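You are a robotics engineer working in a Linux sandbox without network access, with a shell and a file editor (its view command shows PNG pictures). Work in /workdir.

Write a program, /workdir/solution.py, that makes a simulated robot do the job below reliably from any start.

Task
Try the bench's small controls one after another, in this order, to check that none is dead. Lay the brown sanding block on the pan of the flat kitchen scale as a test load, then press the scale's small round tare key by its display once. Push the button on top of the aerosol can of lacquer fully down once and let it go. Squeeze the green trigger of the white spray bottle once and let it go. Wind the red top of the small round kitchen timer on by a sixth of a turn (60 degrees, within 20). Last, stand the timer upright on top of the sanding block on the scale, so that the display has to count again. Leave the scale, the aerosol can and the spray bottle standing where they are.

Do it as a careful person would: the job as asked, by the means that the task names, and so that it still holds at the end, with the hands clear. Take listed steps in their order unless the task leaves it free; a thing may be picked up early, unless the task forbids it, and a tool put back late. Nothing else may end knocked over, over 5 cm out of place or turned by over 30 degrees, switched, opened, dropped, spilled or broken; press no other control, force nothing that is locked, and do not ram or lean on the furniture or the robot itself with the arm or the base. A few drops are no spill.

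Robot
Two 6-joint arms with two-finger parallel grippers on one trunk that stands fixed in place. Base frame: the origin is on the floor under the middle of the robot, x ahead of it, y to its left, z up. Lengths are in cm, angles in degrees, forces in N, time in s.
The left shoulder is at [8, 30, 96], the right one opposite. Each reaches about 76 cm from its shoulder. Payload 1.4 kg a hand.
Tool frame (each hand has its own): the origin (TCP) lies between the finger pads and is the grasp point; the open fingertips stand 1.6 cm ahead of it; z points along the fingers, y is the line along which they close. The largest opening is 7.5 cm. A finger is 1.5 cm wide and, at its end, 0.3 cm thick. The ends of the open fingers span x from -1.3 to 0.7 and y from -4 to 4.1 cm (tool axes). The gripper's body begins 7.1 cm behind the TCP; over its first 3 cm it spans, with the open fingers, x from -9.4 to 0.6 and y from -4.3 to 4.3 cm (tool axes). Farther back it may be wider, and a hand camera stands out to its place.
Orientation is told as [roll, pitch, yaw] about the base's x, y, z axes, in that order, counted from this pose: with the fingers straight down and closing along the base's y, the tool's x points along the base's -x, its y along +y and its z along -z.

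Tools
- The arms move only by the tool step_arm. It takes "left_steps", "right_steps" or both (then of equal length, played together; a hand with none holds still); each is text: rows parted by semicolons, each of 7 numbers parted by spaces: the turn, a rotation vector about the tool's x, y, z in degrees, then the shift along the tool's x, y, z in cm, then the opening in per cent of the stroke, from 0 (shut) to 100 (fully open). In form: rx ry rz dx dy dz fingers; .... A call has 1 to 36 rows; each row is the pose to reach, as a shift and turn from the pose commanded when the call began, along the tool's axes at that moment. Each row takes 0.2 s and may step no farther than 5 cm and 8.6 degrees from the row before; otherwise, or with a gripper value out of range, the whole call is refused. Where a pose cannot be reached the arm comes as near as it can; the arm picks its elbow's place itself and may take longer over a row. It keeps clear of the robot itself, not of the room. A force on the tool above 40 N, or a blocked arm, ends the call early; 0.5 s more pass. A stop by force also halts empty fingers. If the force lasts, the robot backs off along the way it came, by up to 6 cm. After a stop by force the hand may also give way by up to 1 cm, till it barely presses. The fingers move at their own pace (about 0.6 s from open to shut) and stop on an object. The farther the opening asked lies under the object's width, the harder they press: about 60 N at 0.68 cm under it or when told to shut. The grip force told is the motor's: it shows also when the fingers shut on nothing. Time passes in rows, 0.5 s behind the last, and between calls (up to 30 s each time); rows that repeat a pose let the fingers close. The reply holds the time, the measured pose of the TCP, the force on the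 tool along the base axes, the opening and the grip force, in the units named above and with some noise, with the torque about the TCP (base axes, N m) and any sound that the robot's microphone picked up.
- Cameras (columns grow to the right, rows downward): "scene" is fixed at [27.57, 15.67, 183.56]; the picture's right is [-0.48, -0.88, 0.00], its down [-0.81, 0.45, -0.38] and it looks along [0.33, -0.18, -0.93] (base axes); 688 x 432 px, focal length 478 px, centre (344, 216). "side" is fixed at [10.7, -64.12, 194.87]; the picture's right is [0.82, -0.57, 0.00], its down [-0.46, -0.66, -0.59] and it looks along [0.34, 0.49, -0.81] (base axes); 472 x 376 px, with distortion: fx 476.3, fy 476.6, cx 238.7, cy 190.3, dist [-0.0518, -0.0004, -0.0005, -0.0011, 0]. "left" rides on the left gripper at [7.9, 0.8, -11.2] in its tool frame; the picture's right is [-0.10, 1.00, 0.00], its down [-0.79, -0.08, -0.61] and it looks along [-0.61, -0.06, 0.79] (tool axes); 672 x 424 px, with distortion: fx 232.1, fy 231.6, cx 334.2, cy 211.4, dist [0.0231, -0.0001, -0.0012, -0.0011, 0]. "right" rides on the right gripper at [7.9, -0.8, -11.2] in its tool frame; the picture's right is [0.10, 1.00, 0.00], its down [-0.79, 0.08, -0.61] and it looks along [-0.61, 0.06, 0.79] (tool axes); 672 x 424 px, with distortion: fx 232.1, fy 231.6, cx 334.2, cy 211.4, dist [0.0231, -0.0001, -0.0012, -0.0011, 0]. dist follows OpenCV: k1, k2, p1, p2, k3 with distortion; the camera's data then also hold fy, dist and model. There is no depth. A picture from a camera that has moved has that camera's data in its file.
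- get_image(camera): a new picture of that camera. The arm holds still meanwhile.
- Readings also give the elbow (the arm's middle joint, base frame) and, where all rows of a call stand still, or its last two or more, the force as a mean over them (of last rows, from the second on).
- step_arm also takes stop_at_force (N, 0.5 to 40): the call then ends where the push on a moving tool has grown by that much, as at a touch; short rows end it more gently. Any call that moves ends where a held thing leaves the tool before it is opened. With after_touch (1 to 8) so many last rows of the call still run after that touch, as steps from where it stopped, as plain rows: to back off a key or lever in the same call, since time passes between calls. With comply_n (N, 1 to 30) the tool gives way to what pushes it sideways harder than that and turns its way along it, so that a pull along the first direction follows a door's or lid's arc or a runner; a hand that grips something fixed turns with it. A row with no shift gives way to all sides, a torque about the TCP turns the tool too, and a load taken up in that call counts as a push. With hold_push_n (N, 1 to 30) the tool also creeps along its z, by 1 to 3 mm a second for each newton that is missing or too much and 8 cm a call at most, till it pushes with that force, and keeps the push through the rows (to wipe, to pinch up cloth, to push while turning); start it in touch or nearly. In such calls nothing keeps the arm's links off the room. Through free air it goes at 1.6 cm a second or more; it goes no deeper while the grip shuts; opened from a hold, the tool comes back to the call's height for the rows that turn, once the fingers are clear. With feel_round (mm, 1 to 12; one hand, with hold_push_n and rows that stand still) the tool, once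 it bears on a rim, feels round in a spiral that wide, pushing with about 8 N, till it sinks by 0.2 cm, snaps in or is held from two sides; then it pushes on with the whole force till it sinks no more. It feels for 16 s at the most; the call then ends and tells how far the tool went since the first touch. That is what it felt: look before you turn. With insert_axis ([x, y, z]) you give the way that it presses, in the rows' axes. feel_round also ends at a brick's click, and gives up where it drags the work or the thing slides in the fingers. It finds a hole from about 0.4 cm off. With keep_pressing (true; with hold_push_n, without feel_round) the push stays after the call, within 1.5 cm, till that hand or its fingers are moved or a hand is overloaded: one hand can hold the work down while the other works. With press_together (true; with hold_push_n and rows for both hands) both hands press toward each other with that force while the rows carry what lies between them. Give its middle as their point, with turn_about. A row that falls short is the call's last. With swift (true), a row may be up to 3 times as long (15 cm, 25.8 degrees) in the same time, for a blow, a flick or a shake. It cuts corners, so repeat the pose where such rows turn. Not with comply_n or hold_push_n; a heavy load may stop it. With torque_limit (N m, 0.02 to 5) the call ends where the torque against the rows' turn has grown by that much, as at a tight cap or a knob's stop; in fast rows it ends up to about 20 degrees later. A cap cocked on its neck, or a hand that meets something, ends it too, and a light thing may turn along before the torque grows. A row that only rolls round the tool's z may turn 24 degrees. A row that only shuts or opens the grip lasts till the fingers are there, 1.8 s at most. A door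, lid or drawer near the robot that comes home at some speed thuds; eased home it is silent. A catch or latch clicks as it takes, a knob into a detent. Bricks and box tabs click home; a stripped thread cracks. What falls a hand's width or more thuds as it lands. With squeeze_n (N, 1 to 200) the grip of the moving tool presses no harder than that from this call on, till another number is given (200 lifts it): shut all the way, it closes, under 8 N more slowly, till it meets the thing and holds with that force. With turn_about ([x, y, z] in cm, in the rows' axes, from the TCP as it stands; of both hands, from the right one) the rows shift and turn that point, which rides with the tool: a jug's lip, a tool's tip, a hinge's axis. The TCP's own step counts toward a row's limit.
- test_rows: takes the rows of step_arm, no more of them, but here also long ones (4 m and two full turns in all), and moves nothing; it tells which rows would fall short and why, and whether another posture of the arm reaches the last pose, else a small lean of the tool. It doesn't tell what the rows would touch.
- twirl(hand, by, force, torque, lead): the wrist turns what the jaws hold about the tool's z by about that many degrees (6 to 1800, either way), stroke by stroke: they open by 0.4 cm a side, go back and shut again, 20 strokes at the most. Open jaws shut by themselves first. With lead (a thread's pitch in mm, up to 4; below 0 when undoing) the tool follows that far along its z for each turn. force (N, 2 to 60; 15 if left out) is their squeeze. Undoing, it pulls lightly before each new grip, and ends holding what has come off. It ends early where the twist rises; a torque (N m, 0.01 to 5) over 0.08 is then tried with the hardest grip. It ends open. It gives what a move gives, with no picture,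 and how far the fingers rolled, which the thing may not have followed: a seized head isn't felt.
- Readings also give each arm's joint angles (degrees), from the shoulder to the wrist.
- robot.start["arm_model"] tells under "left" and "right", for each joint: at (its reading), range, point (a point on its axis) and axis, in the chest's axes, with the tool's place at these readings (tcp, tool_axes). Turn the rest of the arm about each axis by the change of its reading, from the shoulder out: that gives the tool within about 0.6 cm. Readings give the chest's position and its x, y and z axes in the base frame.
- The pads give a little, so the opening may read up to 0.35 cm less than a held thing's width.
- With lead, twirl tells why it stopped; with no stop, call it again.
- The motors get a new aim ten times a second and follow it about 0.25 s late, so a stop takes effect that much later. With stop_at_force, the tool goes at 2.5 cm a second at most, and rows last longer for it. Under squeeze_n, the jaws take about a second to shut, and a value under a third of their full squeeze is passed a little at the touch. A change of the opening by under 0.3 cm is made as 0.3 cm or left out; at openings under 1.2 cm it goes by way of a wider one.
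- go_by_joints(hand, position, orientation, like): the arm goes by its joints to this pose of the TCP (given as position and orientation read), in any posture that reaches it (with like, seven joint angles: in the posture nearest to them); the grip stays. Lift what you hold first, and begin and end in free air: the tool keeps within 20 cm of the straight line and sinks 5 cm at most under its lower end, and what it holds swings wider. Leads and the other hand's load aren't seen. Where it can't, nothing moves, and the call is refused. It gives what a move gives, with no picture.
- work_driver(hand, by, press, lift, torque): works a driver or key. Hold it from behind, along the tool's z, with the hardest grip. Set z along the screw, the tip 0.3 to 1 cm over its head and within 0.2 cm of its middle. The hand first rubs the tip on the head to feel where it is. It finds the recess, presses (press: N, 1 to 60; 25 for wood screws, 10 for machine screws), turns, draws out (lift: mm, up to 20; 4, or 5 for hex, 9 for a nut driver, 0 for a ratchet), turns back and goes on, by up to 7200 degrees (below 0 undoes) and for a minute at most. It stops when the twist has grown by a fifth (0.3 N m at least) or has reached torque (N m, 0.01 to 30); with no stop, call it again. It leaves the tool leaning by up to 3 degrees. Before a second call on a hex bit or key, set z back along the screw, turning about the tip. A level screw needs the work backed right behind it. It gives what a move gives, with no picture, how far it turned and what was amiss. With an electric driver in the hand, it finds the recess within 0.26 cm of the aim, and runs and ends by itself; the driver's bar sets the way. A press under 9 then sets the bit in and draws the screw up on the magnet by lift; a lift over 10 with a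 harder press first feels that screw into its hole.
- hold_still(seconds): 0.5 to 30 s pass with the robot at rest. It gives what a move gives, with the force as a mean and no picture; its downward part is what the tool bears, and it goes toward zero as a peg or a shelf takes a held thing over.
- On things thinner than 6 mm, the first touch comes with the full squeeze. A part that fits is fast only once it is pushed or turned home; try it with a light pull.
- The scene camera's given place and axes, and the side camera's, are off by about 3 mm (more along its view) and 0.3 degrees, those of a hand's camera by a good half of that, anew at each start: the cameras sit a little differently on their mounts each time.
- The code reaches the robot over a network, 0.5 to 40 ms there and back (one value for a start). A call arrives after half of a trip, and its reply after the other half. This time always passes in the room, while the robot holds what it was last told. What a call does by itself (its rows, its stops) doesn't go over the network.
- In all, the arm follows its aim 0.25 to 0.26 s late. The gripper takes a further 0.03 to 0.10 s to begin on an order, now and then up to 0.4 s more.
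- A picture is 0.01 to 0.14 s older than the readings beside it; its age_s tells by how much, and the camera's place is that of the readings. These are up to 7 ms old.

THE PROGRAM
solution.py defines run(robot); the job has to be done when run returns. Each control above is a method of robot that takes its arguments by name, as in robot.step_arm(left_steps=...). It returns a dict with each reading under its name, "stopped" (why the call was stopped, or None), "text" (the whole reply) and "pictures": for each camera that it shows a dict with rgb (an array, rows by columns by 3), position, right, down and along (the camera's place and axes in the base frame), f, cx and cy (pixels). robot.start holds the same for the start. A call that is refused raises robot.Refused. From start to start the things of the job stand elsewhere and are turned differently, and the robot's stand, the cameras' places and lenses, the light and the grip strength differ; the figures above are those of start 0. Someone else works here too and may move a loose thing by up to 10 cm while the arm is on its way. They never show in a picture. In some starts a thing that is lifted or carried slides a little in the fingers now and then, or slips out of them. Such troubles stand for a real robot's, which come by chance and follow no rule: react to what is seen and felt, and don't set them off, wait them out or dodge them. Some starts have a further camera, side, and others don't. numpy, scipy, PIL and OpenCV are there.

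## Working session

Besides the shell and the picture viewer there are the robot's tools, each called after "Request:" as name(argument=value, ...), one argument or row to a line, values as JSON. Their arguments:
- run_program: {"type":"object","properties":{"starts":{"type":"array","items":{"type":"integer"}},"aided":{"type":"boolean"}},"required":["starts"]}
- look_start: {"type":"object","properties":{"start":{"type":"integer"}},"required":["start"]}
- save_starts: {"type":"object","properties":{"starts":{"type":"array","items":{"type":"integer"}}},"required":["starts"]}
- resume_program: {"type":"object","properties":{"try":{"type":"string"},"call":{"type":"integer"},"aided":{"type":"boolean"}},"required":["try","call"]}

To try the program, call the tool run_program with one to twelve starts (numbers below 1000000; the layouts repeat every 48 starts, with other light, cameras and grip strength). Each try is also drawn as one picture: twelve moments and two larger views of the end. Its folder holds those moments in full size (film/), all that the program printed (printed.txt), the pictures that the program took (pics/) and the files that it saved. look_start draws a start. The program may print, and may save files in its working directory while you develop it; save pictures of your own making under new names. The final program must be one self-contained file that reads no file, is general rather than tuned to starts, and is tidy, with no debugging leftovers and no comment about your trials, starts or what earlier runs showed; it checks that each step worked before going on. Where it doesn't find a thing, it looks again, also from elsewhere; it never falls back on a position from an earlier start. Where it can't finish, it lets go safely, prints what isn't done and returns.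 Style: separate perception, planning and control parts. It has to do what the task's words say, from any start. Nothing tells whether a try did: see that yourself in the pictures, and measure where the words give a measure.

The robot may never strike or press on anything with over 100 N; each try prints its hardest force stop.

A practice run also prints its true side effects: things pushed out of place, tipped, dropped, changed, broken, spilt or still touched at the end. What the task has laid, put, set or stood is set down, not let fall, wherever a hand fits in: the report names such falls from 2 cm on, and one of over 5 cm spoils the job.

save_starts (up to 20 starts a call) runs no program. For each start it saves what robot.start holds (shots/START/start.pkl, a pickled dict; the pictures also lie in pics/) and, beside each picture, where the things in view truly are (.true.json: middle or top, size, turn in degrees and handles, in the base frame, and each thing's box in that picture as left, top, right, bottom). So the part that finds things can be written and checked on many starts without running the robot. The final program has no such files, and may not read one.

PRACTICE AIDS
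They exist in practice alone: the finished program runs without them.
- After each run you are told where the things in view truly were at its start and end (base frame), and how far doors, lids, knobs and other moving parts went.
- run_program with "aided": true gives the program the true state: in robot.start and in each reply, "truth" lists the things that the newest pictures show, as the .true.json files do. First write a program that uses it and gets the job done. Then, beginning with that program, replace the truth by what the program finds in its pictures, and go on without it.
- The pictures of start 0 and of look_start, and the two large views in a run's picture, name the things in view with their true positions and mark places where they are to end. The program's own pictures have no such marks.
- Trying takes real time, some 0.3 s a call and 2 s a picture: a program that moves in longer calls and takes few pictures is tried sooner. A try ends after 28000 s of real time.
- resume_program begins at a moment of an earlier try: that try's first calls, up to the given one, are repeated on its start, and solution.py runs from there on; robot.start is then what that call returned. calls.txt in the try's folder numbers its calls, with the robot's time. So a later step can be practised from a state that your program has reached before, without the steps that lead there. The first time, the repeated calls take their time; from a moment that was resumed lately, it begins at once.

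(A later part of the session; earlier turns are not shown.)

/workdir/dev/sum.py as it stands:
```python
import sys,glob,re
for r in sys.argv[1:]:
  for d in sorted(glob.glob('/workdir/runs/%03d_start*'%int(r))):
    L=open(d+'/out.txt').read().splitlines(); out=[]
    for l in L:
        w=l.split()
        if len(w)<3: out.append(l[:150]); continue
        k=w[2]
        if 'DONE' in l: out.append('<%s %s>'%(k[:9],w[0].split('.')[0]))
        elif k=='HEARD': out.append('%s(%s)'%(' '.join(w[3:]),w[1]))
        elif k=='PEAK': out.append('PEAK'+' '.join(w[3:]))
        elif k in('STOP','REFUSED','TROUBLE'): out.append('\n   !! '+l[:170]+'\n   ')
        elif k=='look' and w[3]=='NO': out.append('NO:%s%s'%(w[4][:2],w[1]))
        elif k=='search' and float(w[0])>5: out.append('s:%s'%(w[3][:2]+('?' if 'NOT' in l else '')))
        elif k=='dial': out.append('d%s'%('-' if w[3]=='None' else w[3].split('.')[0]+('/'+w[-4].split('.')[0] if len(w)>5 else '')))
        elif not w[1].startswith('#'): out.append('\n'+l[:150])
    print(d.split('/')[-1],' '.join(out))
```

Request:
run_program(
  starts=[24,29,30,31,32,33,34,35,36,37,38,39],
  aided=true,
)

```text
start 24: the program ran to its end; ended at 240 s after 116 calls; force stops 0; side effects: none; picture: runs/030_start24/film.png
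truly, at the start (base frame, cm): sanding block middle [53.2, 16.1, 81.5], turned -13.0 degrees; kitchen scale pan top [61.8, 0.0, 81.8], turned -90.0 degrees; kitchen scale tare button middle [51.4, -5.5, 81.9], slid to -0.0 (shut 0.0, open 0.2); lacquer spray button middle [70.0, -18.0, 99.2], slid to -0.0 (shut 0.0, open 0.3); spray bottle trigger middle [55.0, -29.9, 102.5], turned to -0.0 degrees (shut 0.0, open 20.0); dial middle [64.9, 28.5, 84.8], turned to 0.0 degrees (shut 0.0, open 355.0); kitchen timer middle [64.9, 28.5, 81.7], turned -61.0 degrees; rubber stamp middle [53.0, 25.0, 83.9], turned -90.0 degrees; spray bottle middle [55.0, -26.3, 93.5], turned 90.0 degrees; kitchen scale middle [60.0, 0.0, 80.9], turned -90.0 degrees; middle table drawer middle [66.1, 50.0, 70.1], slid to 0.0 (shut 0.0, open 32.0); lacquer spray can middle [70.0, -18.0, 89.0], turned -90.0 degrees; right table drawer middle [66.1, -0.5, 70.1], slid to 0.0 (shut 0.0, open 32.0)
truly, at the end (base frame, cm): sanding block middle [62.4, 0.0, 83.3], turned -19.0 degrees; kitchen scale pan top [61.8, 0.0, 81.8], turned -90.0 degrees; kitchen scale tare button middle [51.4, -5.5, 81.9], slid to -0.0 (shut 0.0, open 0.2); lacquer spray button middle [70.0, -18.0, 99.2], slid to -0.0 (shut 0.0, open 0.3); spray bottle trigger middle [54.9, -30.1, 102.5], turned to -0.0 degrees (shut 0.0, open 20.0); dial middle [62.5, -0.1, 89.6], turned to 62.4 degrees (shut 0.0, open 355.0); kitchen timer middle [62.5, -0.1, 86.5], turned -60.0 degrees; spray bottle middle [54.9, -26.4, 93.5], turned 90.0 degrees; rubber stamp middle [53.0, 25.0, 83.9], turned -90.0 degrees
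truly, parts that move: kitchen scale tare button slides from 0 (shut) to 2 (open) mm: -0 at the start, -0 to 2 on the way, -0 at the end; lacquer spray button slides from 0 (shut) to 3 (open) mm: -0 at the start, -0 to -0 on the way, -0 at the end; spray bottle trigger turns from 0 (shut) to 20 (open) degrees: -0 at the start, -0 to 20 on the way, -0 at the end; dial turns from 0 (shut) to 355 (open) degrees: 0 at the start, 0 to 66.9 on the way, 62.4 at the end; middle table drawer slides from 0 (shut) to 320 (open) mm: 0 at the start, 0 to 0 on the way, 0 at the end; right table drawer slides from 0 (shut) to 320 (open) mm: 0 at the start, 0 to 0 on the way, 0 at the end
All steps are done. The dial was read at 65 degrees.

start 29: the program ran to its end; ended at 262 s after 131 calls; force stops 0; side effects: none; picture: runs/030_start29/film.png
truly, at the start (base frame, cm): sanding block middle [48.0, 9.0, 81.5], turned -90.0 degrees; kitchen scale pan top [56.8, -5.0, 81.8], turned -90.0 degrees; kitchen scale tare button middle [46.4, -10.5, 81.9], slid to -0.0 (shut 0.0, open 0.2); lacquer spray button middle [65.0, -23.0, 99.2], slid to -0.0 (shut 0.0, open 0.3); spray bottle trigger middle [50.0, -34.9, 102.5], turned to -0.0 degrees (shut 0.0, open 20.0); dial middle [65.9, 11.6, 84.8], turned to 0.0 degrees (shut 0.0, open 355.0); kitchen timer middle [65.9, 11.6, 81.7], turned 25.0 degrees; rubber stamp middle [48.0, 20.0, 83.9], turned -90.0 degrees; spray bottle middle [50.0, -31.3, 93.5], turned 90.0 degrees; middle table drawer middle [61.1, 45.0, 70.1], slid to 0.0 (shut 0.0, open 32.0); lacquer spray can middle [65.0, -23.0, 89.0], turned -90.0 degrees; kitchen scale middle [55.0, -5.0, 80.9], turned -90.0 degrees; paint can key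 middle [70.0, 54.8, 80.3], turned -78.0 degrees; right table drawer middle [61.1, -5.5, 70.1], slid to 0.0 (shut 0.0, open 32.0)
truly, at the end (base frame, cm): sanding block middle [57.4, -5.0, 83.3], turned -109.0 degrees; kitchen scale pan top [56.8, -5.1, 81.8], turned -90.0 degrees; kitchen scale tare button middle [46.4, -10.6, 81.9], slid to -0.0 (shut 0.0, open 0.2); lacquer spray button middle [65.0, -23.0, 99.2], slid to -0.0 (shut 0.0, open 0.3); spray bottle trigger middle [49.7, -35.0, 102.5], turned to -0.0 degrees (shut 0.0, open 20.0); dial middle [57.1, -5.3, 89.6], turned to 64.3 degrees (shut 0.0, open 355.0); kitchen timer middle [57.1, -5.3, 86.5], turned -82.0 degrees; spray bottle middle [49.8, -31.3, 93.5], turned 88.0 degrees; rubber stamp middle [48.0, 20.0, 83.9], turned -90.0 degrees; lacquer spray can middle [65.0, -23.0, 89.0], turned -90.0 degrees
truly, parts that move: kitchen scale tare button slides from 0 (shut) to 2 (open) mm: -0 at the start, -0 to 2 on the way, -0 at the end; lacquer spray button slides from 0 (shut) to 3 (open) mm: -0 at the start, -0 to -0 on the way, -0 at the end; spray bottle trigger turns from 0 (shut) to 20 (open) degrees: -0 at the start, -0 to 20 on the way, -0 at the end; dial turns from 0 (shut) to 355 (open) degrees: 0 at the start, 0 to 67.2 on the way, 64.3 at the end; middle table drawer slides from 0 (shut) to 320 (open) mm: 0 at the start, 0 to 0 on the way, 0 at the end; right table drawer slides from 0 (shut) to 320 (open) mm: 0 at the start, 0 to 0 on the way, 0 at the end
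All steps are done. The dial was read at 67 degrees.

start 30: the program ran to its end; ended at 376 s after 185 calls; force stops 0; side effects: none; picture: runs/030_start30/film.png
truly, at the start (base frame, cm): sanding block middle [45.6, 9.0, 81.5], turned -2.0 degrees; kitchen scale pan top [51.8, -5.0, 81.8], turned -90.0 degrees; kitchen scale tare button middle [41.4, -10.5, 81.9], slid to -0.0 (shut 0.0, open 0.2); lacquer spray button middle [60.0, -23.0, 99.2], slid to -0.0 (shut 0.0, open 0.3); spray bottle trigger middle [45.0, -34.9, 102.5], turned to -0.0 degrees (shut 0.0, open 20.0); dial middle [67.2, 12.9, 84.8], turned to 0.0 degrees (shut 0.0, open 355.0); kitchen timer middle [67.2, 12.9, 81.7], turned -176.0 degrees; rubber stamp middle [43.0, 20.0, 83.9], turned -90.0 degrees; spray bottle middle [45.0, -31.3, 93.5], turned 90.0 degrees; middle table drawer middle [56.1, 45.0, 70.1], slid to 0.0 (shut 0.0, open 32.0); kitchen scale middle [50.0, -5.0, 80.9], turned -90.0 degrees; lacquer spray can middle [60.0, -23.0, 89.0], turned -90.0 degrees; right table drawer middle [56.1, -5.5, 70.1], slid to 0.0 (shut 0.0, open 32.0); paint can key middle [65.0, 54.8, 80.3], turned -78.0 degrees
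truly, at the end (base frame, cm): sanding block middle [52.0, -4.8, 83.3], turned 0.0 degrees; kitchen scale pan top [51.8, -5.0, 81.8], turned -90.0 degrees; kitchen scale tare button middle [41.4, -10.5, 81.9], slid to -0.0 (shut 0.0, open 0.2); lacquer spray button middle [60.0, -23.0, 99.2], slid to -0.0 (shut 0.0, open 0.3); spray bottle trigger middle [45.0, -35.2, 102.5], turned to -0.0 degrees (shut 0.0, open 20.0); dial middle [51.4, -4.9, 89.6], turned to 63.1 degrees (shut 0.0, open 355.0); kitchen timer middle [51.4, -4.9, 86.5], turned -49.0 degrees; spray bottle middle [45.0, -31.5, 93.5], turned 90.0 degrees; rubber stamp middle [43.0, 20.0, 83.9], turned -90.0 degrees; lacquer spray can middle [60.0, -23.0, 89.0], turned -90.0 degrees
truly, parts that move: kitchen scale tare button slides from 0 (shut) to 2 (open) mm: -0 at the start, -0 to 2 on the way, -0 at the end; lacquer spray button slides from 0 (shut) to 3 (open) mm: -0 at the start, -0 to -0 on the way, -0 at the end; spray bottle trigger turns from 0 (shut) to 20 (open) degrees: -0 at the start, -0 to 20 on the way, -0 at the end; dial turns from 0 (shut) to 355 (open) degrees: 0 at the start, 0 to 64.7 on the way, 63.1 at the end; middle table drawer slides from 0 (shut) to 320 (open) mm: 0 at the start, 0 to 0 on the way, 0 at the end; right table drawer slides from 0 (shut) to 320 (open) mm: 0 at the start, 0 to 0 on the way, 0 at the end
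All steps are done. The dial was read at 62 degrees.

start 31: the program ran to its end; ended at 251 s after 124 calls; force stops 0; side effects: none; picture: runs/030_start31/film.png
truly, at the start (base frame, cm): sanding block middle [43.8, 14.4, 81.5], turned 18.0 degrees; kitchen scale pan top [56.8, 0.0, 81.8], turned -90.0 degrees; kitchen scale tare button middle [46.4, -5.5, 81.9], slid to -0.0 (shut 0.0, open 0.2); lacquer spray button middle [65.0, -18.0, 99.2], slid to -0.0 (shut 0.0, open 0.3); spray bottle trigger middle [50.0, -29.9, 102.5], turned to -0.0 degrees (shut 0.0, open 20.0); dial middle [65.1, 27.6, 84.8], turned to 0.0 degrees (shut 0.0, open 355.0); kitchen timer middle [65.1, 27.6, 81.7], turned -28.0 degrees; rubber stamp middle [48.0, 25.0, 83.9], turned -90.0 degrees; spray bottle middle [50.0, -26.3, 93.5], turned 90.0 degrees; kitchen scale middle [55.0, 0.0, 80.9], turned -90.0 degrees; middle table drawer middle [61.1, 50.0, 70.1], slid to 0.0 (shut 0.0, open 32.0); lacquer spray can middle [65.0, -18.0, 89.0], turned -90.0 degrees; right table drawer middle [61.1, -0.5, 70.1], slid to 0.0 (shut 0.0, open 32.0); paint can key middle [70.0, 59.8, 80.3], turned -78.0 degrees
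truly, at the end (base frame, cm): sanding block middle [57.0, 0.0, 83.3], turned 20.0 degrees; kitchen scale pan top [56.8, 0.0, 81.8], turned -90.0 degrees; kitchen scale tare button middle [46.4, -5.5, 81.9], slid to -0.0 (shut 0.0, open 0.2); lacquer spray button middle [65.0, -18.0, 99.2], slid to -0.0 (shut 0.0, open 0.3); spray bottle trigger middle [49.7, -29.9, 102.5], turned to -0.0 degrees (shut 0.0, open 20.0); dial middle [57.1, -0.1, 89.6], turned to 63.2 degrees (shut 0.0, open 355.0); kitchen timer middle [57.1, -0.1, 86.5], turned -61.0 degrees; spray bottle middle [49.9, -26.2, 93.5], turned 88.0 degrees; rubber stamp middle [48.0, 25.0, 83.9], turned -90.0 degrees; lacquer spray can middle [65.0, -18.0, 89.0], turned -90.0 degrees
truly, parts that move: kitchen scale tare button slides from 0 (shut) to 2 (open) mm: -0 at the start, -0 to 2 on the way, -0 at the end; lacquer spray button slides from 0 (shut) to 3 (open) mm: -0 at the start, -0 to -0 on the way, -0 at the end; spray bottle trigger turns from 0 (shut) to 20 (open) degrees: -0 at the start, -0 to 20 on the way, -0 at the end; dial turns from 0 (shut) to 355 (open) degrees: 0 at the start, 0 to 66.8 on the way, 63.2 at the end; middle table drawer slides from 0 (shut) to 320 (open) mm: 0 at the start, 0 to 0 on the way, 0 at the end; right table drawer slides from 0 (shut) to 320 (open) mm: 0 at the start, 0 to 0 on the way, 0 at the end
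All steps are done. The dial was read at 65 degrees.

start 32: the program ran to its end; ended at 315 s after 157 calls; force stops 0; side effects: none; picture: runs/030_start32/film.png
truly, at the start (base frame, cm): sanding block middle [50.7, 14.4, 81.5], turned 6.0 degrees; kitchen scale pan top [56.8, 0.0, 81.8], turned -90.0 degrees; kitchen scale tare button middle [46.4, -5.5, 81.9], slid to -0.0 (shut 0.0, open 0.2); lacquer spray button middle [65.0, -18.0, 99.2], slid to -0.0 (shut 0.0, open 0.3); spray bottle trigger middle [50.0, -29.9, 102.5], turned to -0.0 degrees (shut 0.0, open 20.0); dial middle [68.3, 26.3, 84.8], turned to 0.0 degrees (shut 0.0, open 355.0); kitchen timer middle [68.3, 26.3, 81.7], turned 103.0 degrees; rubber stamp middle [48.0, 25.0, 83.9], turned -90.0 degrees; spray bottle middle [50.0, -26.3, 93.5], turned 90.0 degrees; kitchen scale middle [55.0, 0.0, 80.9], turned -90.0 degrees; middle table drawer middle [61.1, 50.0, 70.1], slid to 0.0 (shut 0.0, open 32.0); lacquer spray can middle [65.0, -18.0, 89.0], turned -90.0 degrees; right table drawer middle [61.1, -0.5, 70.1], slid to 0.0 (shut 0.0, open 32.0); paint can key middle [70.0, 59.8, 80.3], turned -78.0 degrees
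truly, at the end (base frame, cm): sanding block middle [56.9, -0.2, 83.3], turned 0.0 degrees; kitchen scale pan top [56.8, 0.0, 81.8], turned -90.0 degrees; kitchen scale tare button middle [46.4, -5.5, 81.9], slid to -0.0 (shut 0.0, open 0.2); lacquer spray button middle [65.0, -18.0, 99.2], slid to -0.0 (shut 0.0, open 0.3); spray bottle trigger middle [50.0, -30.0, 102.5], turned to -0.0 degrees (shut 0.0, open 20.0); dial middle [56.8, -0.2, 89.6], turned to 61.5 degrees (shut 0.0, open 355.0); kitchen timer middle [56.8, -0.2, 86.5], turned -35.0 degrees; spray bottle middle [50.0, -26.4, 93.5], turned 90.0 degrees; rubber stamp middle [48.0, 25.0, 83.9], turned -90.0 degrees; lacquer spray can middle [65.0, -18.0, 89.0], turned -90.0 degrees
truly, parts that move: kitchen scale tare button slides from 0 (shut) to 2 (open) mm: -0 at the start, -0 to 2 on the way, -0 at the end; lacquer spray button slides from 0 (shut) to 3 (open) mm: -0 at the start, -0 to -0 on the way, -0 at the end; spray bottle trigger turns from 0 (shut) to 20 (open) degrees: -0 at the start, -0 to 20 on the way, -0 at the end; dial turns from 0 (shut) to 355 (open) degrees: 0 at the start, 0 to 66.6 on the way, 61.5 at the end; middle table drawer slides from 0 (shut) to 320 (open) mm: 0 at the start, 0 to 0 on the way, 0 at the end; right table drawer slides from 0 (shut) to 320 (open) mm: 0 at the start, 0 to 0 on the way, 0 at the end
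All steps are done. The dial was read at 63 degrees.

start 33: the program ran to its end; ended at 215 s after 105 calls; force stops 0; side effects: none; picture: runs/030_start33/film.png
truly, at the start (base frame, cm): sanding block middle [48.0, 14.0, 81.5], turned -90.0 degrees; kitchen scale pan top [56.8, 0.0, 81.8], turned -90.0 degrees; kitchen scale tare button middle [46.4, -5.5, 81.9], slid to -0.0 (shut 0.0, open 0.2); lacquer spray button middle [65.0, -18.0, 99.2], slid to -0.0 (shut 0.0, open 0.3); spray bottle trigger middle [50.0, -29.9, 102.5], turned to -0.0 degrees (shut 0.0, open 20.0); dial middle [59.9, 22.7, 84.8], turned to 0.0 degrees (shut 0.0, open 355.0); kitchen timer middle [59.9, 22.7, 81.7], turned -81.0 degrees; rubber stamp middle [48.0, 25.0, 83.9], turned -90.0 degrees; spray bottle middle [50.0, -26.3, 93.5], turned 90.0 degrees; kitchen scale middle [55.0, 0.0, 80.9], turned -90.0 degrees; middle table drawer middle [61.1, 50.0, 70.1], slid to 0.0 (shut 0.0, open 32.0); lacquer spray can middle [65.0, -18.0, 89.0], turned -90.0 degrees; right table drawer middle [61.1, -0.5, 70.1], slid to 0.0 (shut 0.0, open 32.0); paint can key middle [70.0, 59.8, 80.3], turned -78.0 degrees
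truly, at the end (base frame, cm): sanding block middle [57.2, 0.0, 83.3], turned -100.0 degrees; kitchen scale pan top [56.8, 0.0, 81.8], turned -90.0 degrees; kitchen scale tare button middle [46.4, -5.5, 81.9], slid to -0.0 (shut 0.0, open 0.2); lacquer spray button middle [65.0, -18.0, 99.2], slid to -0.0 (shut 0.0, open 0.3); spray bottle trigger middle [49.8, -29.9, 102.5], turned to -0.0 degrees (shut 0.0, open 20.0); dial middle [57.3, -0.1, 89.6], turned to 62.3 degrees (shut 0.0, open 355.0); kitchen timer middle [57.3, -0.1, 86.5], turned -82.0 degrees; spray bottle middle [49.9, -26.2, 93.5], turned 89.0 degrees; rubber stamp middle [48.0, 25.0, 83.9], turned -90.0 degrees; lacquer spray can middle [65.0, -18.0, 89.0], turned -90.0 degrees
truly, parts that move: kitchen scale tare button slides from 0 (shut) to 2 (open) mm: -0 at the start, -0 to 2 on the way, -0 at the end; lacquer spray button slides from 0 (shut) to 3 (open) mm: -0 at the start, -0 to -0 on the way, -0 at the end; spray bottle trigger turns from 0 (shut) to 20 (open) degrees: -0 at the start, -0 to 20 on the way, -0 at the end; dial turns from 0 (shut) to 355 (open) degrees: 0 at the start, 0 to 65.8 on the way, 62.3 at the end; middle table drawer slides from 0 (shut) to 320 (open) mm: 0 at the start, 0 to 0 on the way, 0 at the end; right table drawer slides from 0 (shut) to 320 (open) mm: 0 at the start, 0 to 0 on the way, 0 at the end
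All steps are done. The dial was read at 66 degrees.

start 34: the program ran to its end; ended at 313 s after 155 calls; force stops 0; side effects: none; picture: runs/030_start34/film.png
truly, at the start (base frame, cm): sanding block middle [51.6, 15.1, 81.5], turned -8.0 degrees; kitchen scale pan top [61.8, 0.0, 81.8], turned -90.0 degrees; kitchen scale tare button middle [51.4, -5.5, 81.9], slid to -0.0 (shut 0.0, open 0.2); lacquer spray button middle [70.0, -18.0, 99.2], slid to -0.0 (shut 0.0, open 0.3); spray bottle trigger middle [55.0, -29.9, 102.5], turned to -0.0 degrees (shut 0.0, open 20.0); dial middle [72.8, 21.4, 84.8], turned to 0.0 degrees (shut 0.0, open 355.0); kitchen timer middle [72.8, 21.4, 81.7], turned 104.0 degrees; rubber stamp middle [53.0, 25.0, 83.9], turned -90.0 degrees; spray bottle middle [55.0, -26.3, 93.5], turned 90.0 degrees; kitchen scale middle [60.0, 0.0, 80.9], turned -90.0 degrees; middle table drawer middle [66.1, 50.0, 70.1], slid to 0.0 (shut 0.0, open 32.0); lacquer spray can middle [70.0, -18.0, 89.0], turned -90.0 degrees; right table drawer middle [66.1, -0.5, 70.1], slid to 0.0 (shut 0.0, open 32.0)
truly, at the end (base frame, cm): sanding block middle [62.1, -0.1, 83.3], turned -20.0 degrees; kitchen scale pan top [61.8, 0.0, 81.8], turned -90.0 degrees; kitchen scale tare button middle [51.4, -5.5, 81.9], slid to -0.0 (shut 0.0, open 0.2); lacquer spray button middle [70.0, -18.0, 99.2], slid to -0.0 (shut 0.0, open 0.3); spray bottle trigger middle [54.8, -30.0, 102.5], turned to -0.0 degrees (shut 0.0, open 20.0); dial middle [61.7, 0.1, 89.6], turned to 61.9 degrees (shut 0.0, open 355.0); kitchen timer middle [61.7, 0.1, 86.5], turned -68.0 degrees; spray bottle middle [54.9, -26.3, 93.5], turned 88.0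 degrees; rubber stamp middle [53.0, 25.0, 83.9], turned -90.0 degrees
truly, parts that move: kitchen scale tare button slides from 0 (shut) to 2 (open) mm: -0 at the start, -0 to 2 on the way, -0 at the end; lacquer spray button slides from 0 (shut) to 3 (open) mm: -0 at the start, -0 to -0 on the way, -0 at the end; spray bottle trigger turns from 0 (shut) to 20 (open) degrees: -0 at the start, -0 to 20 on the way, -0 at the end; dial turns from 0 (shut) to 355 (open) degrees: 0 at the start, 0 to 64.9 on the way, 61.9 at the end; middle table drawer slides from 0 (shut) to 320 (open) mm: 0 at the start, 0 to 0 on the way, 0 at the end; right table drawer slides from 0 (shut) to 320 (open) mm: 0 at the start, 0 to 0 on the way, 0 at the end
All steps are done. The dial was read at 63 degrees.

start 35: the program ran to its end; ended at 243 s after 122 calls; force stops 0; side effects: none; picture: runs/030_start35/film.png
truly, at the start (base frame, cm): sanding block middle [43.0, 9.0, 81.5], turned -90.0 degrees; kitchen scale pan top [51.8, -5.0, 81.8], turned -90.0 degrees; kitchen scale tare button middle [41.4, -10.5, 81.9], slid to -0.0 (shut 0.0, open 0.2); lacquer spray button middle [60.0, -23.0, 99.2], slid to -0.0 (shut 0.0, open 0.3); spray bottle trigger middle [45.0, -34.9, 102.5], turned to -0.0 degrees (shut 0.0, open 20.0); dial middle [65.5, 10.2, 84.8], turned to 0.0 degrees (shut 0.0, open 355.0); kitchen timer middle [65.5, 10.2, 81.7], turned -12.0 degrees; rubber stamp middle [43.0, 20.0, 83.9], turned -90.0 degrees; spray bottle middle [45.0, -31.3, 93.5], turned 90.0 degrees; kitchen scale middle [50.0, -5.0, 80.9], turned -90.0 degrees; middle table drawer middle [56.1, 45.0, 70.1], slid to 0.0 (shut 0.0, open 32.0); lacquer spray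 can middle [60.0, -23.0, 89.0], turned -90.0 degrees; right table drawer middle [56.1, -5.5, 70.1], slid to 0.0 (shut 0.0, open 32.0); paint can key middle [65.0, 54.8, 80.3], turned -78.0 degrees
truly, at the end (base frame, cm): sanding block middle [46.4, -10.4, 83.3], turned -53.0 degrees; kitchen scale pan top [51.8, -5.0, 81.8], turned -90.0 degrees; kitchen scale tare button middle [41.4, -10.5, 81.9], slid to -0.0 (shut 0.0, open 0.2); lacquer spray button middle [60.0, -23.0, 99.2], slid to -0.0 (shut 0.0, open 0.3); spray bottle trigger middle [44.7, -35.0, 102.5], turned to -0.0 degrees (shut 0.0, open 20.0); dial middle [46.2, -10.5, 89.6], turned to 61.8 degrees (shut 0.0, open 355.0); kitchen timer middle [46.2, -10.5, 86.5], turned -47.0 degrees; spray bottle middle [44.9, -31.3, 93.5], turned 88.0 degrees; rubber stamp middle [43.0, 20.0, 83.9], turned -90.0 degrees; lacquer spray can middle [60.0, -23.0, 89.0], turned -90.0 degrees
truly, parts that move: kitchen scale tare button slides from 0 (shut) to 2 (open) mm: -0 at the start, -0 to 2 on the way, -0 at the end; lacquer spray button slides from 0 (shut) to 3 (open) mm: -0 at the start, -0 to -0 on the way, -0 at the end; spray bottle trigger turns from 0 (shut) to 20 (open) degrees: -0 at the start, -0 to 20 on the way, -0 at the end; dial turns from 0 (shut) to 355 (open) degrees: 0 at the start, 0 to 65.2 on the way, 61.8 at the end; middle table drawer slides from 0 (shut) to 320 (open) mm: 0 at the start, 0 to 0 on the way, 0 at the end; right table drawer slides from 0 (shut) to 320 (open) mm: 0 at the start, 0 to 0 on the way, 0 at the end
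All steps are done. The dial was read at 66 degrees.

start 36: the program ran to its end; ended at 250 s after 126 calls; force stops 0; side effects: none; picture: runs/030_start36/film.png
truly, at the start (base frame, cm): sanding block middle [48.0, 9.0, 81.5], turned -90.0 degrees; kitchen scale pan top [56.8, -5.0, 81.8], turned -90.0 degrees; kitchen scale tare button middle [46.4, -10.5, 81.9], slid to -0.0 (shut 0.0, open 0.2); lacquer spray button middle [65.0, -23.0, 99.2], slid to -0.0 (shut 0.0, open 0.3); spray bottle trigger middle [50.0, -34.9, 102.5], turned to -0.0 degrees (shut 0.0, open 20.0); dial middle [56.5, 22.7, 84.8], turned to 0.0 degrees (shut 0.0, open 355.0); kitchen timer middle [56.5, 22.7, 81.7], turned -26.0 degrees; rubber stamp middle [48.0, 20.0, 83.9], turned -90.0 degrees; spray bottle middle [50.0, -31.3, 93.5], turned 90.0 degrees; middle table drawer middle [61.1, 45.0, 70.1], slid to 0.0 (shut 0.0, open 32.0); lacquer spray can middle [65.0, -23.0, 89.0], turned -90.0 degrees; kitchen scale middle [55.0, -5.0, 80.9], turned -90.0 degrees; paint can key middle [70.0, 54.8, 80.3], turned -78.0 degrees; right table drawer middle [61.1, -5.5, 70.1], slid to 0.0 (shut 0.0, open 32.0)
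truly, at the end (base frame, cm): sanding block middle [57.1, -4.7, 83.3], turned -110.0 degrees; kitchen scale pan top [56.8, -5.0, 81.8], turned -90.0 degrees; kitchen scale tare button middle [46.4, -10.5, 81.9], slid to -0.0 (shut 0.0, open 0.2); lacquer spray button middle [65.0, -23.0, 99.2], slid to -0.0 (shut 0.0, open 0.3); spray bottle trigger middle [49.9, -35.0, 102.5], turned to -0.0 degrees (shut 0.0, open 20.0); dial middle [56.9, -4.6, 89.6], turned to 62.1 degrees (shut 0.0, open 355.0); kitchen timer middle [56.9, -4.6, 86.5], turned -84.0 degrees; spray bottle middle [50.0, -31.4, 93.5], turned 90.0 degrees; rubber stamp middle [48.0, 20.0, 83.9], turned -90.0 degrees; lacquer spray can middle [65.0, -23.0, 89.0], turned -90.0 degrees
truly, parts that move: kitchen scale tare button slides from 0 (shut) to 2 (open) mm: -0 at the start, -0 to 2 on the way, -0 at the end; lacquer spray button slides from 0 (shut) to 3 (open) mm: -0 at the start, -0 to -0 on the way, -0 at the end; spray bottle trigger turns from 0 (shut) to 20 (open) degrees: -0 at the start, -0 to 20 on the way, -0 at the end; dial turns from 0 (shut) to 355 (open) degrees: 0 at the start, 0 to 66.9 on the way, 62.1 at the end; middle table drawer slides from 0 (shut) to 320 (open) mm: 0 at the start, 0 to 0 on the way, 0 at the end; right table drawer slides from 0 (shut) to 320 (open) mm: 0 at the start, 0 to 0 on the way, 0 at the end
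All steps are done. The dial was read at 66 degrees.

start 37: the program ran to its end; ended at 250 s after 116 calls; force stops 0; side effects: none; picture: runs/030_start37/film.png
truly, at the start (base frame, cm): sanding block middle [50.3, 10.4, 81.5], turned 160.0 degrees; kitchen scale pan top [61.8, -5.0, 81.8], turned -90.0 degrees; kitchen scale tare button middle [51.4, -10.5, 81.9], slid to -0.0 (shut 0.0, open 0.2); lacquer spray button middle [70.0, -23.0, 99.2], slid to -0.0 (shut 0.0, open 0.3); spray bottle trigger middle [55.0, -34.9, 102.5], turned to -0.0 degrees (shut 0.0, open 20.0); dial middle [64.0, 16.7, 84.8], turned to 0.0 degrees (shut 0.0, open 355.0); kitchen timer middle [64.0, 16.7, 81.7], turned -80.0 degrees; rubber stamp middle [53.0, 20.0, 83.9], turned -90.0 degrees; spray bottle middle [55.0, -31.3, 93.5], turned 90.0 degrees; middle table drawer middle [66.1, 45.0, 70.1], slid to 0.0 (shut 0.0, open 32.0); kitchen scale middle [60.0, -5.0, 80.9], turned -90.0 degrees; lacquer spray can middle [70.0, -23.0, 89.0], turned -90.0 degrees; paint can key middle [75.0, 54.8, 80.3], turned -78.0 degrees
truly, at the end (base frame, cm): sanding block middle [62.2, -5.2, 83.3], turned 150.0 degrees; kitchen scale pan top [61.8, -5.0, 81.8], turned -90.0 degrees; kitchen scale tare button middle [51.4, -10.5, 81.9], slid to -0.0 (shut 0.0, open 0.2); lacquer spray button middle [70.0, -23.0, 99.2], slid to -0.0 (shut 0.0, open 0.3); spray bottle trigger middle [54.9, -35.0, 102.5], turned to -0.0 degrees (shut 0.0, open 20.0); dial middle [62.4, -5.0, 89.6], turned to 64.4 degrees (shut 0.0, open 355.0); kitchen timer middle [62.4, -5.0, 86.5], turned -74.0 degrees; spray bottle middle [54.9, -31.3, 93.5], turned 89.0 degrees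; rubber stamp middle [53.0, 20.0, 83.9], turned -90.0 degrees; lacquer spray can middle [70.0, -23.0, 89.0], turned -90.0 degrees
truly, parts that move: kitchen scale tare button slides from 0 (shut) to 2 (open) mm: -0 at the start, -0 to 2 on the way, -0 at the end; lacquer spray button slides from 0 (shut) to 3 (open) mm: -0 at the start, -0 to -0 on the way, -0 at the end; spray bottle trigger turns from 0 (shut) to 20 (open) degrees: -0 at the start, -0 to 20 on the way, -0 at the end; dial turns from 0 (shut) to 355 (open) degrees: 0 at the start, 0 to 68 on the way, 64.4 at the end; middle table drawer slides from 0 (shut) to 320 (open) mm: 0 at the start, 0 to 0 on the way, 0 at the end; right table drawer slides from 0 (shut) to 320 (open) mm: 0 at the start, 0 to 0 on the way, 0 at the end
All steps are done. The dial was read at 66 degrees.

start 38: the program ran to its end; ended at 407 s after 216 calls; force stops 0; side effects: none; picture: runs/030_start38/film.png
truly, at the start (base frame, cm): sanding block middle [55.5, 13.9, 81.5], turned 172.0 degrees; kitchen scale pan top [61.8, 0.0, 81.8], turned -90.0 degrees; kitchen scale tare button middle [51.4, -5.5, 81.9], slid to -0.0 (shut 0.0, open 0.2); lacquer spray button middle [70.0, -18.0, 99.2], slid to -0.0 (shut 0.0, open 0.3); spray bottle trigger middle [55.0, -29.9, 102.5], turned to -0.0 degrees (shut 0.0, open 20.0); dial middle [66.8, 19.7, 84.8], turned to 0.0 degrees (shut 0.0, open 355.0); kitchen timer middle [66.8, 19.7, 81.7], turned 162.0 degrees; rubber stamp middle [53.0, 25.0, 83.9], turned -90.0 degrees; spray bottle middle [55.0, -26.3, 93.5], turned 90.0 degrees; kitchen scale middle [60.0, 0.0, 80.9], turned -90.0 degrees; middle table drawer middle [66.1, 50.0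, 70.1], slid to 0.0 (shut 0.0, open 32.0); lacquer spray can middle [70.0, -18.0, 89.0], turned -90.0 degrees; right table drawer middle [66.1, -0.5, 70.1], slid to 0.0 (shut 0.0, open 32.0)
truly, at the end (base frame, cm): sanding block middle [62.4, -0.1, 83.3], turned 170.0 degrees; kitchen scale pan top [61.8, 0.0, 81.8], turned -90.0 degrees; kitchen scale tare button middle [51.4, -5.5, 81.9], slid to -0.0 (shut 0.0, open 0.2); lacquer spray button middle [70.0, -18.0, 99.2], slid to -0.0 (shut 0.0, open 0.3); spray bottle trigger middle [54.9, -30.0, 102.5], turned to -0.0 degrees (shut 0.0, open 20.0); dial middle [62.4, -0.3, 89.6], turned to 64.6 degrees (shut 0.0, open 355.0); kitchen timer middle [62.4, -0.3, 86.5], turned -48.0 degrees; spray bottle middle [54.9, -26.4, 93.5], turned 90.0 degrees; rubber stamp middle [53.0, 25.0, 83.9], turned -90.0 degrees
truly, parts that move: kitchen scale tare button slides from 0 (shut) to 2 (open) mm: -0 at the start, -0 to 2 on the way, -0 at the end; lacquer spray button slides from 0 (shut) to 3 (open) mm: -0 at the start, -0 to -0 on the way, -0 at the end; spray bottle trigger turns from 0 (shut) to 20 (open) degrees: -0 at the start, -0 to 20 on the way, -0 at the end; dial turns from 0 (shut) to 355 (open) degrees: 0 at the start, 0 to 67.8 on the way, 64.6 at the end; middle table drawer slides from 0 (shut) to 320 (open) mm: 0 at the start, 0 to 0 on the way, 0 at the end; right table drawer slides from 0 (shut) to 320 (open) mm: 0 at the start, 0 to 0 on the way, 0 at the end
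All steps are done. The dial was read at 66 degrees.

start 39: the program ran to its end; ended at 363 s after 186 calls; force stops 0; side effects: none; picture: runs/030_start39/film.png
truly, at the start (base frame, cm): sanding block middle [41.1, 9.6, 81.5], turned 17.0 degrees; kitchen scale pan top [51.8, -5.0, 81.8], turned -90.0 degrees; kitchen scale tare button middle [41.4, -10.5, 81.9], slid to -0.0 (shut 0.0, open 0.2); lacquer spray button middle [60.0, -23.0, 99.2], slid to -0.0 (shut 0.0, open 0.3); spray bottle trigger middle [45.0, -34.9, 102.5], turned to -0.0 degrees (shut 0.0, open 20.0); dial middle [65.4, 13.1, 84.8], turned to 0.0 degrees (shut 0.0, open 355.0); kitchen timer middle [65.4, 13.1, 81.7], turned -179.0 degrees; rubber stamp middle [43.0, 20.0, 83.9], turned -90.0 degrees; spray bottle middle [45.0, -31.3, 93.5], turned 90.0 degrees; kitchen scale middle [50.0, -5.0, 80.9], turned -90.0 degrees; middle table drawer middle [56.1, 45.0, 70.1], slid to 0.0 (shut 0.0, open 32.0); lacquer spray can middle [60.0, -23.0, 89.0], turned -90.0 degrees; right table drawer middle [56.1, -5.5, 70.1], slid to 0.0 (shut 0.0, open 32.0); paint can key middle [65.0, 54.8, 80.3], turned -78.0 degrees
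truly, at the end (base frame, cm): sanding block middle [51.9, -5.0, 83.3], turned 20.0 degrees; kitchen scale pan top [51.8, -5.0, 81.8], turned -90.0 degrees; kitchen scale tare button middle [41.4, -10.5, 81.9], slid to -0.0 (shut 0.0, open 0.2); lacquer spray button middle [60.0, -23.0, 99.2], slid to -0.0 (shut 0.0, open 0.3); spray bottle trigger middle [44.1, -34.5, 102.5], turned to -0.0 degrees (shut 0.0, open 20.0); dial middle [51.4, -4.9, 89.6], turned to 57.2 degrees (shut 0.0, open 355.0); kitchen timer middle [51.4, -4.9, 86.5], turned -59.0 degrees; spray bottle middle [44.7, -30.9, 93.5], turned 80.0 degrees; rubber stamp middle [43.0, 20.0, 83.9], turned -90.0 degrees; lacquer spray can middle [60.0, -23.0, 89.0], turned -90.0 degrees
truly, parts that move: kitchen scale tare button slides from 0 (shut) to 2 (open) mm: -0 at the start, -0 to 2 on the way, -0 at the end; lacquer spray button slides from 0 (shut) to 3 (open) mm: -0 at the start, -0 to -0 on the way, -0 at the end; spray bottle trigger turns from 0 (shut) to 20 (open) degrees: -0 at the start, -0 to 20 on the way, -0 at the end; dial turns from 0 (shut) to 355 (open) degrees: 0 at the start, 0 to 63.1 on the way, 57.2 at the end; middle table drawer slides from 0 (shut) to 320 (open) mm: 0 at the start, 0 to 0 on the way, 0 at the end; right table drawer slides from 0 (shut) to 320 (open) mm: 0 at the start, 0 to 0 on the way, 0 at the end
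All steps are done. The dial was read at 63 degrees.
```

```bash
cd /workdir/dev; export OMP_NUM_THREADS=1; python3 sum.py 30 | cut -c1-330; awk '/wind_timer/{f=1} f' ../runs/030_start35/out.txt | cut -c1-170; python3 t26.py 30:24 30:29 30:30 30:31 30:32 30:33 30:34 30:35 30:39
```

```text
030_start24 <lay_block 54> click(#44) <press_tar 87> click(#51) <push_can 106> click(#59) <squeeze_t 128> d59/0 d- d32/32 d- d5/65 <wind_time 198> <stand_tim 237>
030_start29 <lay_block 54> click(#39) <press_tar 75> click(#47) <push_can 95> click(#55) <squeeze_t 117> d- d- d- s:ca d- d0/-0 d33/34 d33/33 d7/66 <wind_time 227> <stand_tim 260>
030_start30 <lay_block 65> click(#43) <press_tar 85> click(#50) <push_can 103> click(#60) <squeeze_t 127> d- d- d- d- d- d- d- d- d58/-0 d- d31/31 
   !! 283.6 #139 TROUBLE Failure('the fingers have missed the dial') bl[52.0, -4.8, 83.3]|0,0 ti[67.2, 12.8, 82.0]|-51,5 32.1 -0.0 -0.0 -0.0
    d25/29 d- d2/62 <wind_time 334> <stand_tim 373>
030_start31 s:bl NO:bl#20 <lay_block 60> click(#44) <press_tar 81> click(#52) <push_can 101> click(#63) <squeeze_t 127> d- d- d1/1 d34/34 d34/33 d5/66 <wind_time 208> <stand_tim 248>
030_start32 <lay_block 54> click(#40) <press_tar 84> click(#48) <push_can 103> click(#56) <squeeze_t 126> d- d- d- d- d- d- d58/0 d- d32/32 d- d3/64 <wind_time 277> <stand_tim 313>
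030_start33 <lay_block 54> click(#40) <press_tar 77> click(#48) <push_can 97> click(#58) <squeeze_t 122> d1/0 d34/34 d35/33 d6/65 <wind_time 175> <stand_tim 212>
030_start34 <lay_block 58> click(#47) <press_tar 90> click(#54) <push_can 109> click(#62) <squeeze_t 131> d- d- d- d- d- d- d1/1 d36/35 d34/33 d3/64 <wind_time 273> <stand_tim 311>
030_start35 <lay_block 53> click(#42) <press_tar 80> click(#49) <push_can 98> click(#59) <squeeze_t 121> d- d- d2/1 d- d34/33 d6/65 <wind_time 199> s:bl NO:bl#111 <stand_tim 240>
030_start36 <lay_block 54> click(#39) <press_tar 75> click(#46) <push_can 94> click(#54) <squeeze_t 116> s:ti NO:ti#61 d- d- d3/0 d36/34 d34/33 d6/66 <wind_time 206> <stand_tim 247>
030_start37 <lay_block 56> click(#39) <press_tar 85> click(#46) <push_can 103> s:bo click(#56) <squeeze_t 131> d1/0 s:st d30/29 d29/28 d55/52 d49/51 d6/67 <wind_time 207> <stand_tim 248>
030_start38 <lay_block 55> click(#41) <press_tar 83> click(#48) <push_can 101> click(#56) <squeeze_t 124> d- d- d- d- d- d- d- d- d- d- d- d- d- d- d59/1 d- d28/28 d- d55/55 d6/67 <wind_time 367> <stand_tim 405>
030_start39 s:st <lay_block 61> click(#43) <press_tar 82> click(#51) <push_can 102> click(#68) <squeeze_t 134> d- s:bo NO:ti#84 d- d- d- d- d- d- d59/-0 d- d37/33 d- d3/61 <wind_time 322> <stand_tim 360>
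199.0 #99 wind_timer ========== DONE
200.7 #100 follow l 1 (66.2,10.6,89.9 az-18 t51) lag [ 0.1 -0.1  0.3 -0.1 -0.3  0.1]
200.7 #100 set_fingers (7.5,) 7.49 T bl[51.8, -4.9, 83.3]|-90,0 ti[65.6, 10.6, 81.7]|-70,0 64.5 -0.0 -0.0 -0.0
200.7 #101 view left sc0.64 ti0.68 d=[ 0.1  0.1  0.  -0.  -0.1  0.1]
200.7 #101 look ok ti(66.1,10.5,80.0|1)  T bl[51.8, -4.9, 83.3]|-90,0 ti[65.6, 10.6, 81.7]|-70,0 64.5 -0.0 -0.0 -0.0
202.4 #102 follow l 1 (66.1,10.5,89.9 az-18 t51) lag [-0.1  0.1 -0.3  0.1  0.4  0.2]
202.4 #102 settle [-0.11  0.06 -0.26  0.05  0.39  0.15]
205.9 #103 follow l 1 (66.1,10.5,83.4 az-18 t40) lag [-0.  -0.   0.1  0.1 -0.3  0.2]
205.9 #103 settle [-0.02 -0.04  0.11  0.1  -0.26  0.23]
205.9 #104 view left sc0.86 ti0.71 d=[ 0.   0.1 -0.  -0.   0.   0.1]
205.9 #104 look ok ti(66.2,10.5,80.0|1)  T bl[51.8, -4.9, 83.3]|-90,0 ti[65.6, 10.6, 81.7]|-70,0 64.0 -0.0 -0.0 -0.0
208.4 #105 set_fingers (0,) 6.12 T bl[51.8, -4.9, 83.3]|-90,0 ti[65.6, 10.6, 81.7]|-70,0 63.9 -0.0 -0.0 -0.0
210.8 #106 follow l 1 (66.1,10.6,85.4 az-18 t39) lag [ 0.2 -0.1  0.7  0.1 -0.7  0.1]
216.5 #107 follow l 2 (51.9,-4.8,90.3 az-20 t40) lag [ 0.   0.1 -0.5  0.1  0.4  0.2]
217.8 #108 settle [-0.12  0.03 -0.14  0.25  0.29 -0.02]
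217.8 #109 view left sc0.65 ca0.42 bo0.79 bl0.01 ti0.16 d=[ 0.   0.2 -0.4  0.6  0.   0.3] load ti(51.9,-4.7,86.3|0)
217.8 #110 view scene sc0.71 ca0.55 bo0.75 st0.86
217.8 #111 view side sc0.53 ca0.78 bo0.90 st0.99 bl0.00 ti0.33
217.8 #111 search block bl(47.0,-9.7,81.8|124)
217.8 #111 look NO bl(47.0,-9.7,81.8|124)  T bl[46.8, -9.9, 83.3]|-56,0 ti[50.5, -4.4, 85.8]|-74,1 62.6 -0.0 -0.0 -0.0
224.6 #112 follow l 2 (46.9,-9.7,90.3 az4 t40) lag [-0.  -0.   0.3 -0.2 -0.2  0. ]
224.6 #112 settle [-0.01 -0.05  0.31 -0.19 -0.22  0.02]
224.6 #113 view left sc0.73 ca0.65 bo0.89 bl0.72 ti0.17 d=[-0.1  0.   0.   0.   0.3 -0.3] load ti(46.9,-9.7,87.1|24)
224.6 #113 look ok bl(46.6,-10.2,81.8|125)  T bl[46.4, -10.4, 83.3]|-53,0 ti[45.7, -9.9, 86.6]|-50,1 61.7 -0.0 -0.0 -0.0
228.2 #114 follow l 2 (46.5,-10.2,87.9 az5 t40) lag [ 0.8 -0.   2.5 -0.1 -3.7  0.4]
230.3 #115 set_fingers (7.5,) 7.49 T bl[46.4, -10.4, 83.3]|-53,0 ti[46.2, -10.5, 86.5]|-47,0 63.0 -0.0 -0.0 -0.0
234.0 #116 follow l 2 (46.5,-10.3,94.4 az5 t51) lag [-0.1  0.  -0.6  0.7  0.5 -0.1]
234.0 #117 view left ca0.70 bo0.77 bl0.92 ti0.79 d=[-0.1 -0.   0.1 -0.   0.2 -0.3]
234.0 #117 look ok ti(47.1,-10.3,84.8|25)  T bl[46.4, -10.4, 83.3]|-53,0 ti[46.2, -10.5, 86.5]|-47,0 62.6 -0.0 -0.0 -0.0
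240.8 #118 follow l 1 (32.0,36.0,108.0 az-22 t43) lag [ 0.   0.1 -0.3  0.1  0.5 -0. ]
240.8 #119 view scene sc0.92 ca0.55 bo0.70 st0.88 bl0.94 ti0.92
240.8 #120 view side sc0.74 ca0.80 bo0.90 st0.99 bl0.98 ti0.77
240.8 #121 view left sc0.95 ca0.74 bo0.54 st0.73 bl0.96 ti0.86 d=[ 0.2  0.3  0.2  0.1 -0.6  0.8]
240.8 #122 view right sc0.83 ca0.41 bo0.90 st0.82 bl0.96 ti0.73 d=[ 0.1 -0.   0.2  0.1 -0.6 -0.3]
240.8 #122 survey sc(50.4,-4.9,80.0|0) ca(60.2,-22.9,80.0|0) bo(45.5,-30.8,80.0|-3) st(43.3,20.1,80.0|179) bl(46.7,-10.3,81.8|127) ti(46.5,-10.4,84.8|25)
240.8 #122 stand_timer ========== DONE
240.8 #122 cpu 23.504356939
30:24 right open 5.15 grip 35.1 F [-3.5, 0.1, -0.8] trig 20.0 [55.0, -26.3, 93.5] 90.0 -> [55.0, -26.5, 93.5] 91.0 0 click 
30:29 right open 5.22 grip 31.7 F [-3.1, -0.3, 0.8] trig 20.0 [50.0, -31.3, 93.5] 90.0 -> [50.0, -31.5, 93.5] 91.0 0 click 
30:30 right open 5.18 grip 34.4 F [-0.9, 1.4, -0.9] trig 20.0 [45.0, -31.3, 93.5] 90.0 -> [45.0, -31.5, 93.5] 90.0 0 click 
30:31 right open 5.28 grip 31.2 F [-3.4, 0.1, 1.2] trig 20.0 [50.0, -26.3, 93.5] 90.0 -> [50.0, -26.4, 93.5] 90.0 0 click 
30:32 right open 5.15 grip 31.3 F [-2.8, 0.3, 2.4] trig 20.0 [50.0, -26.3, 93.5] 90.0 -> [50.0, -26.4, 93.5] 91.0 0 click 
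30:33 right open 5.25 grip 33.6 F [-0.2, 0.1, 0.6] trig 20.0 [50.0, -26.3, 93.5] 90.0 -> [50.0, -26.4, 93.5] 90.0 0 click 
30:34 right open 5.21 grip 34.2 F [-3.6, 0.0, 0.1] trig 20.0 [55.0, -26.3, 93.5] 90.0 -> [55.0, -26.5, 93.5] 91.0 0 click 
30:35 right open 5.25 grip 31.9 F [-2.5, 1.6, -0.7] trig 20.0 [45.0, -31.3, 93.5] 90.0 -> [45.0, -31.4, 93.5] 90.0 0 click 
30:39 right open 5.23 grip 35.0 F [0.1, 0.4, 0.4] trig 20.0 [45.0, -31.3, 93.5] 90.0 -> [45.1, -31.4, 93.5] 88.0 0 click 
```

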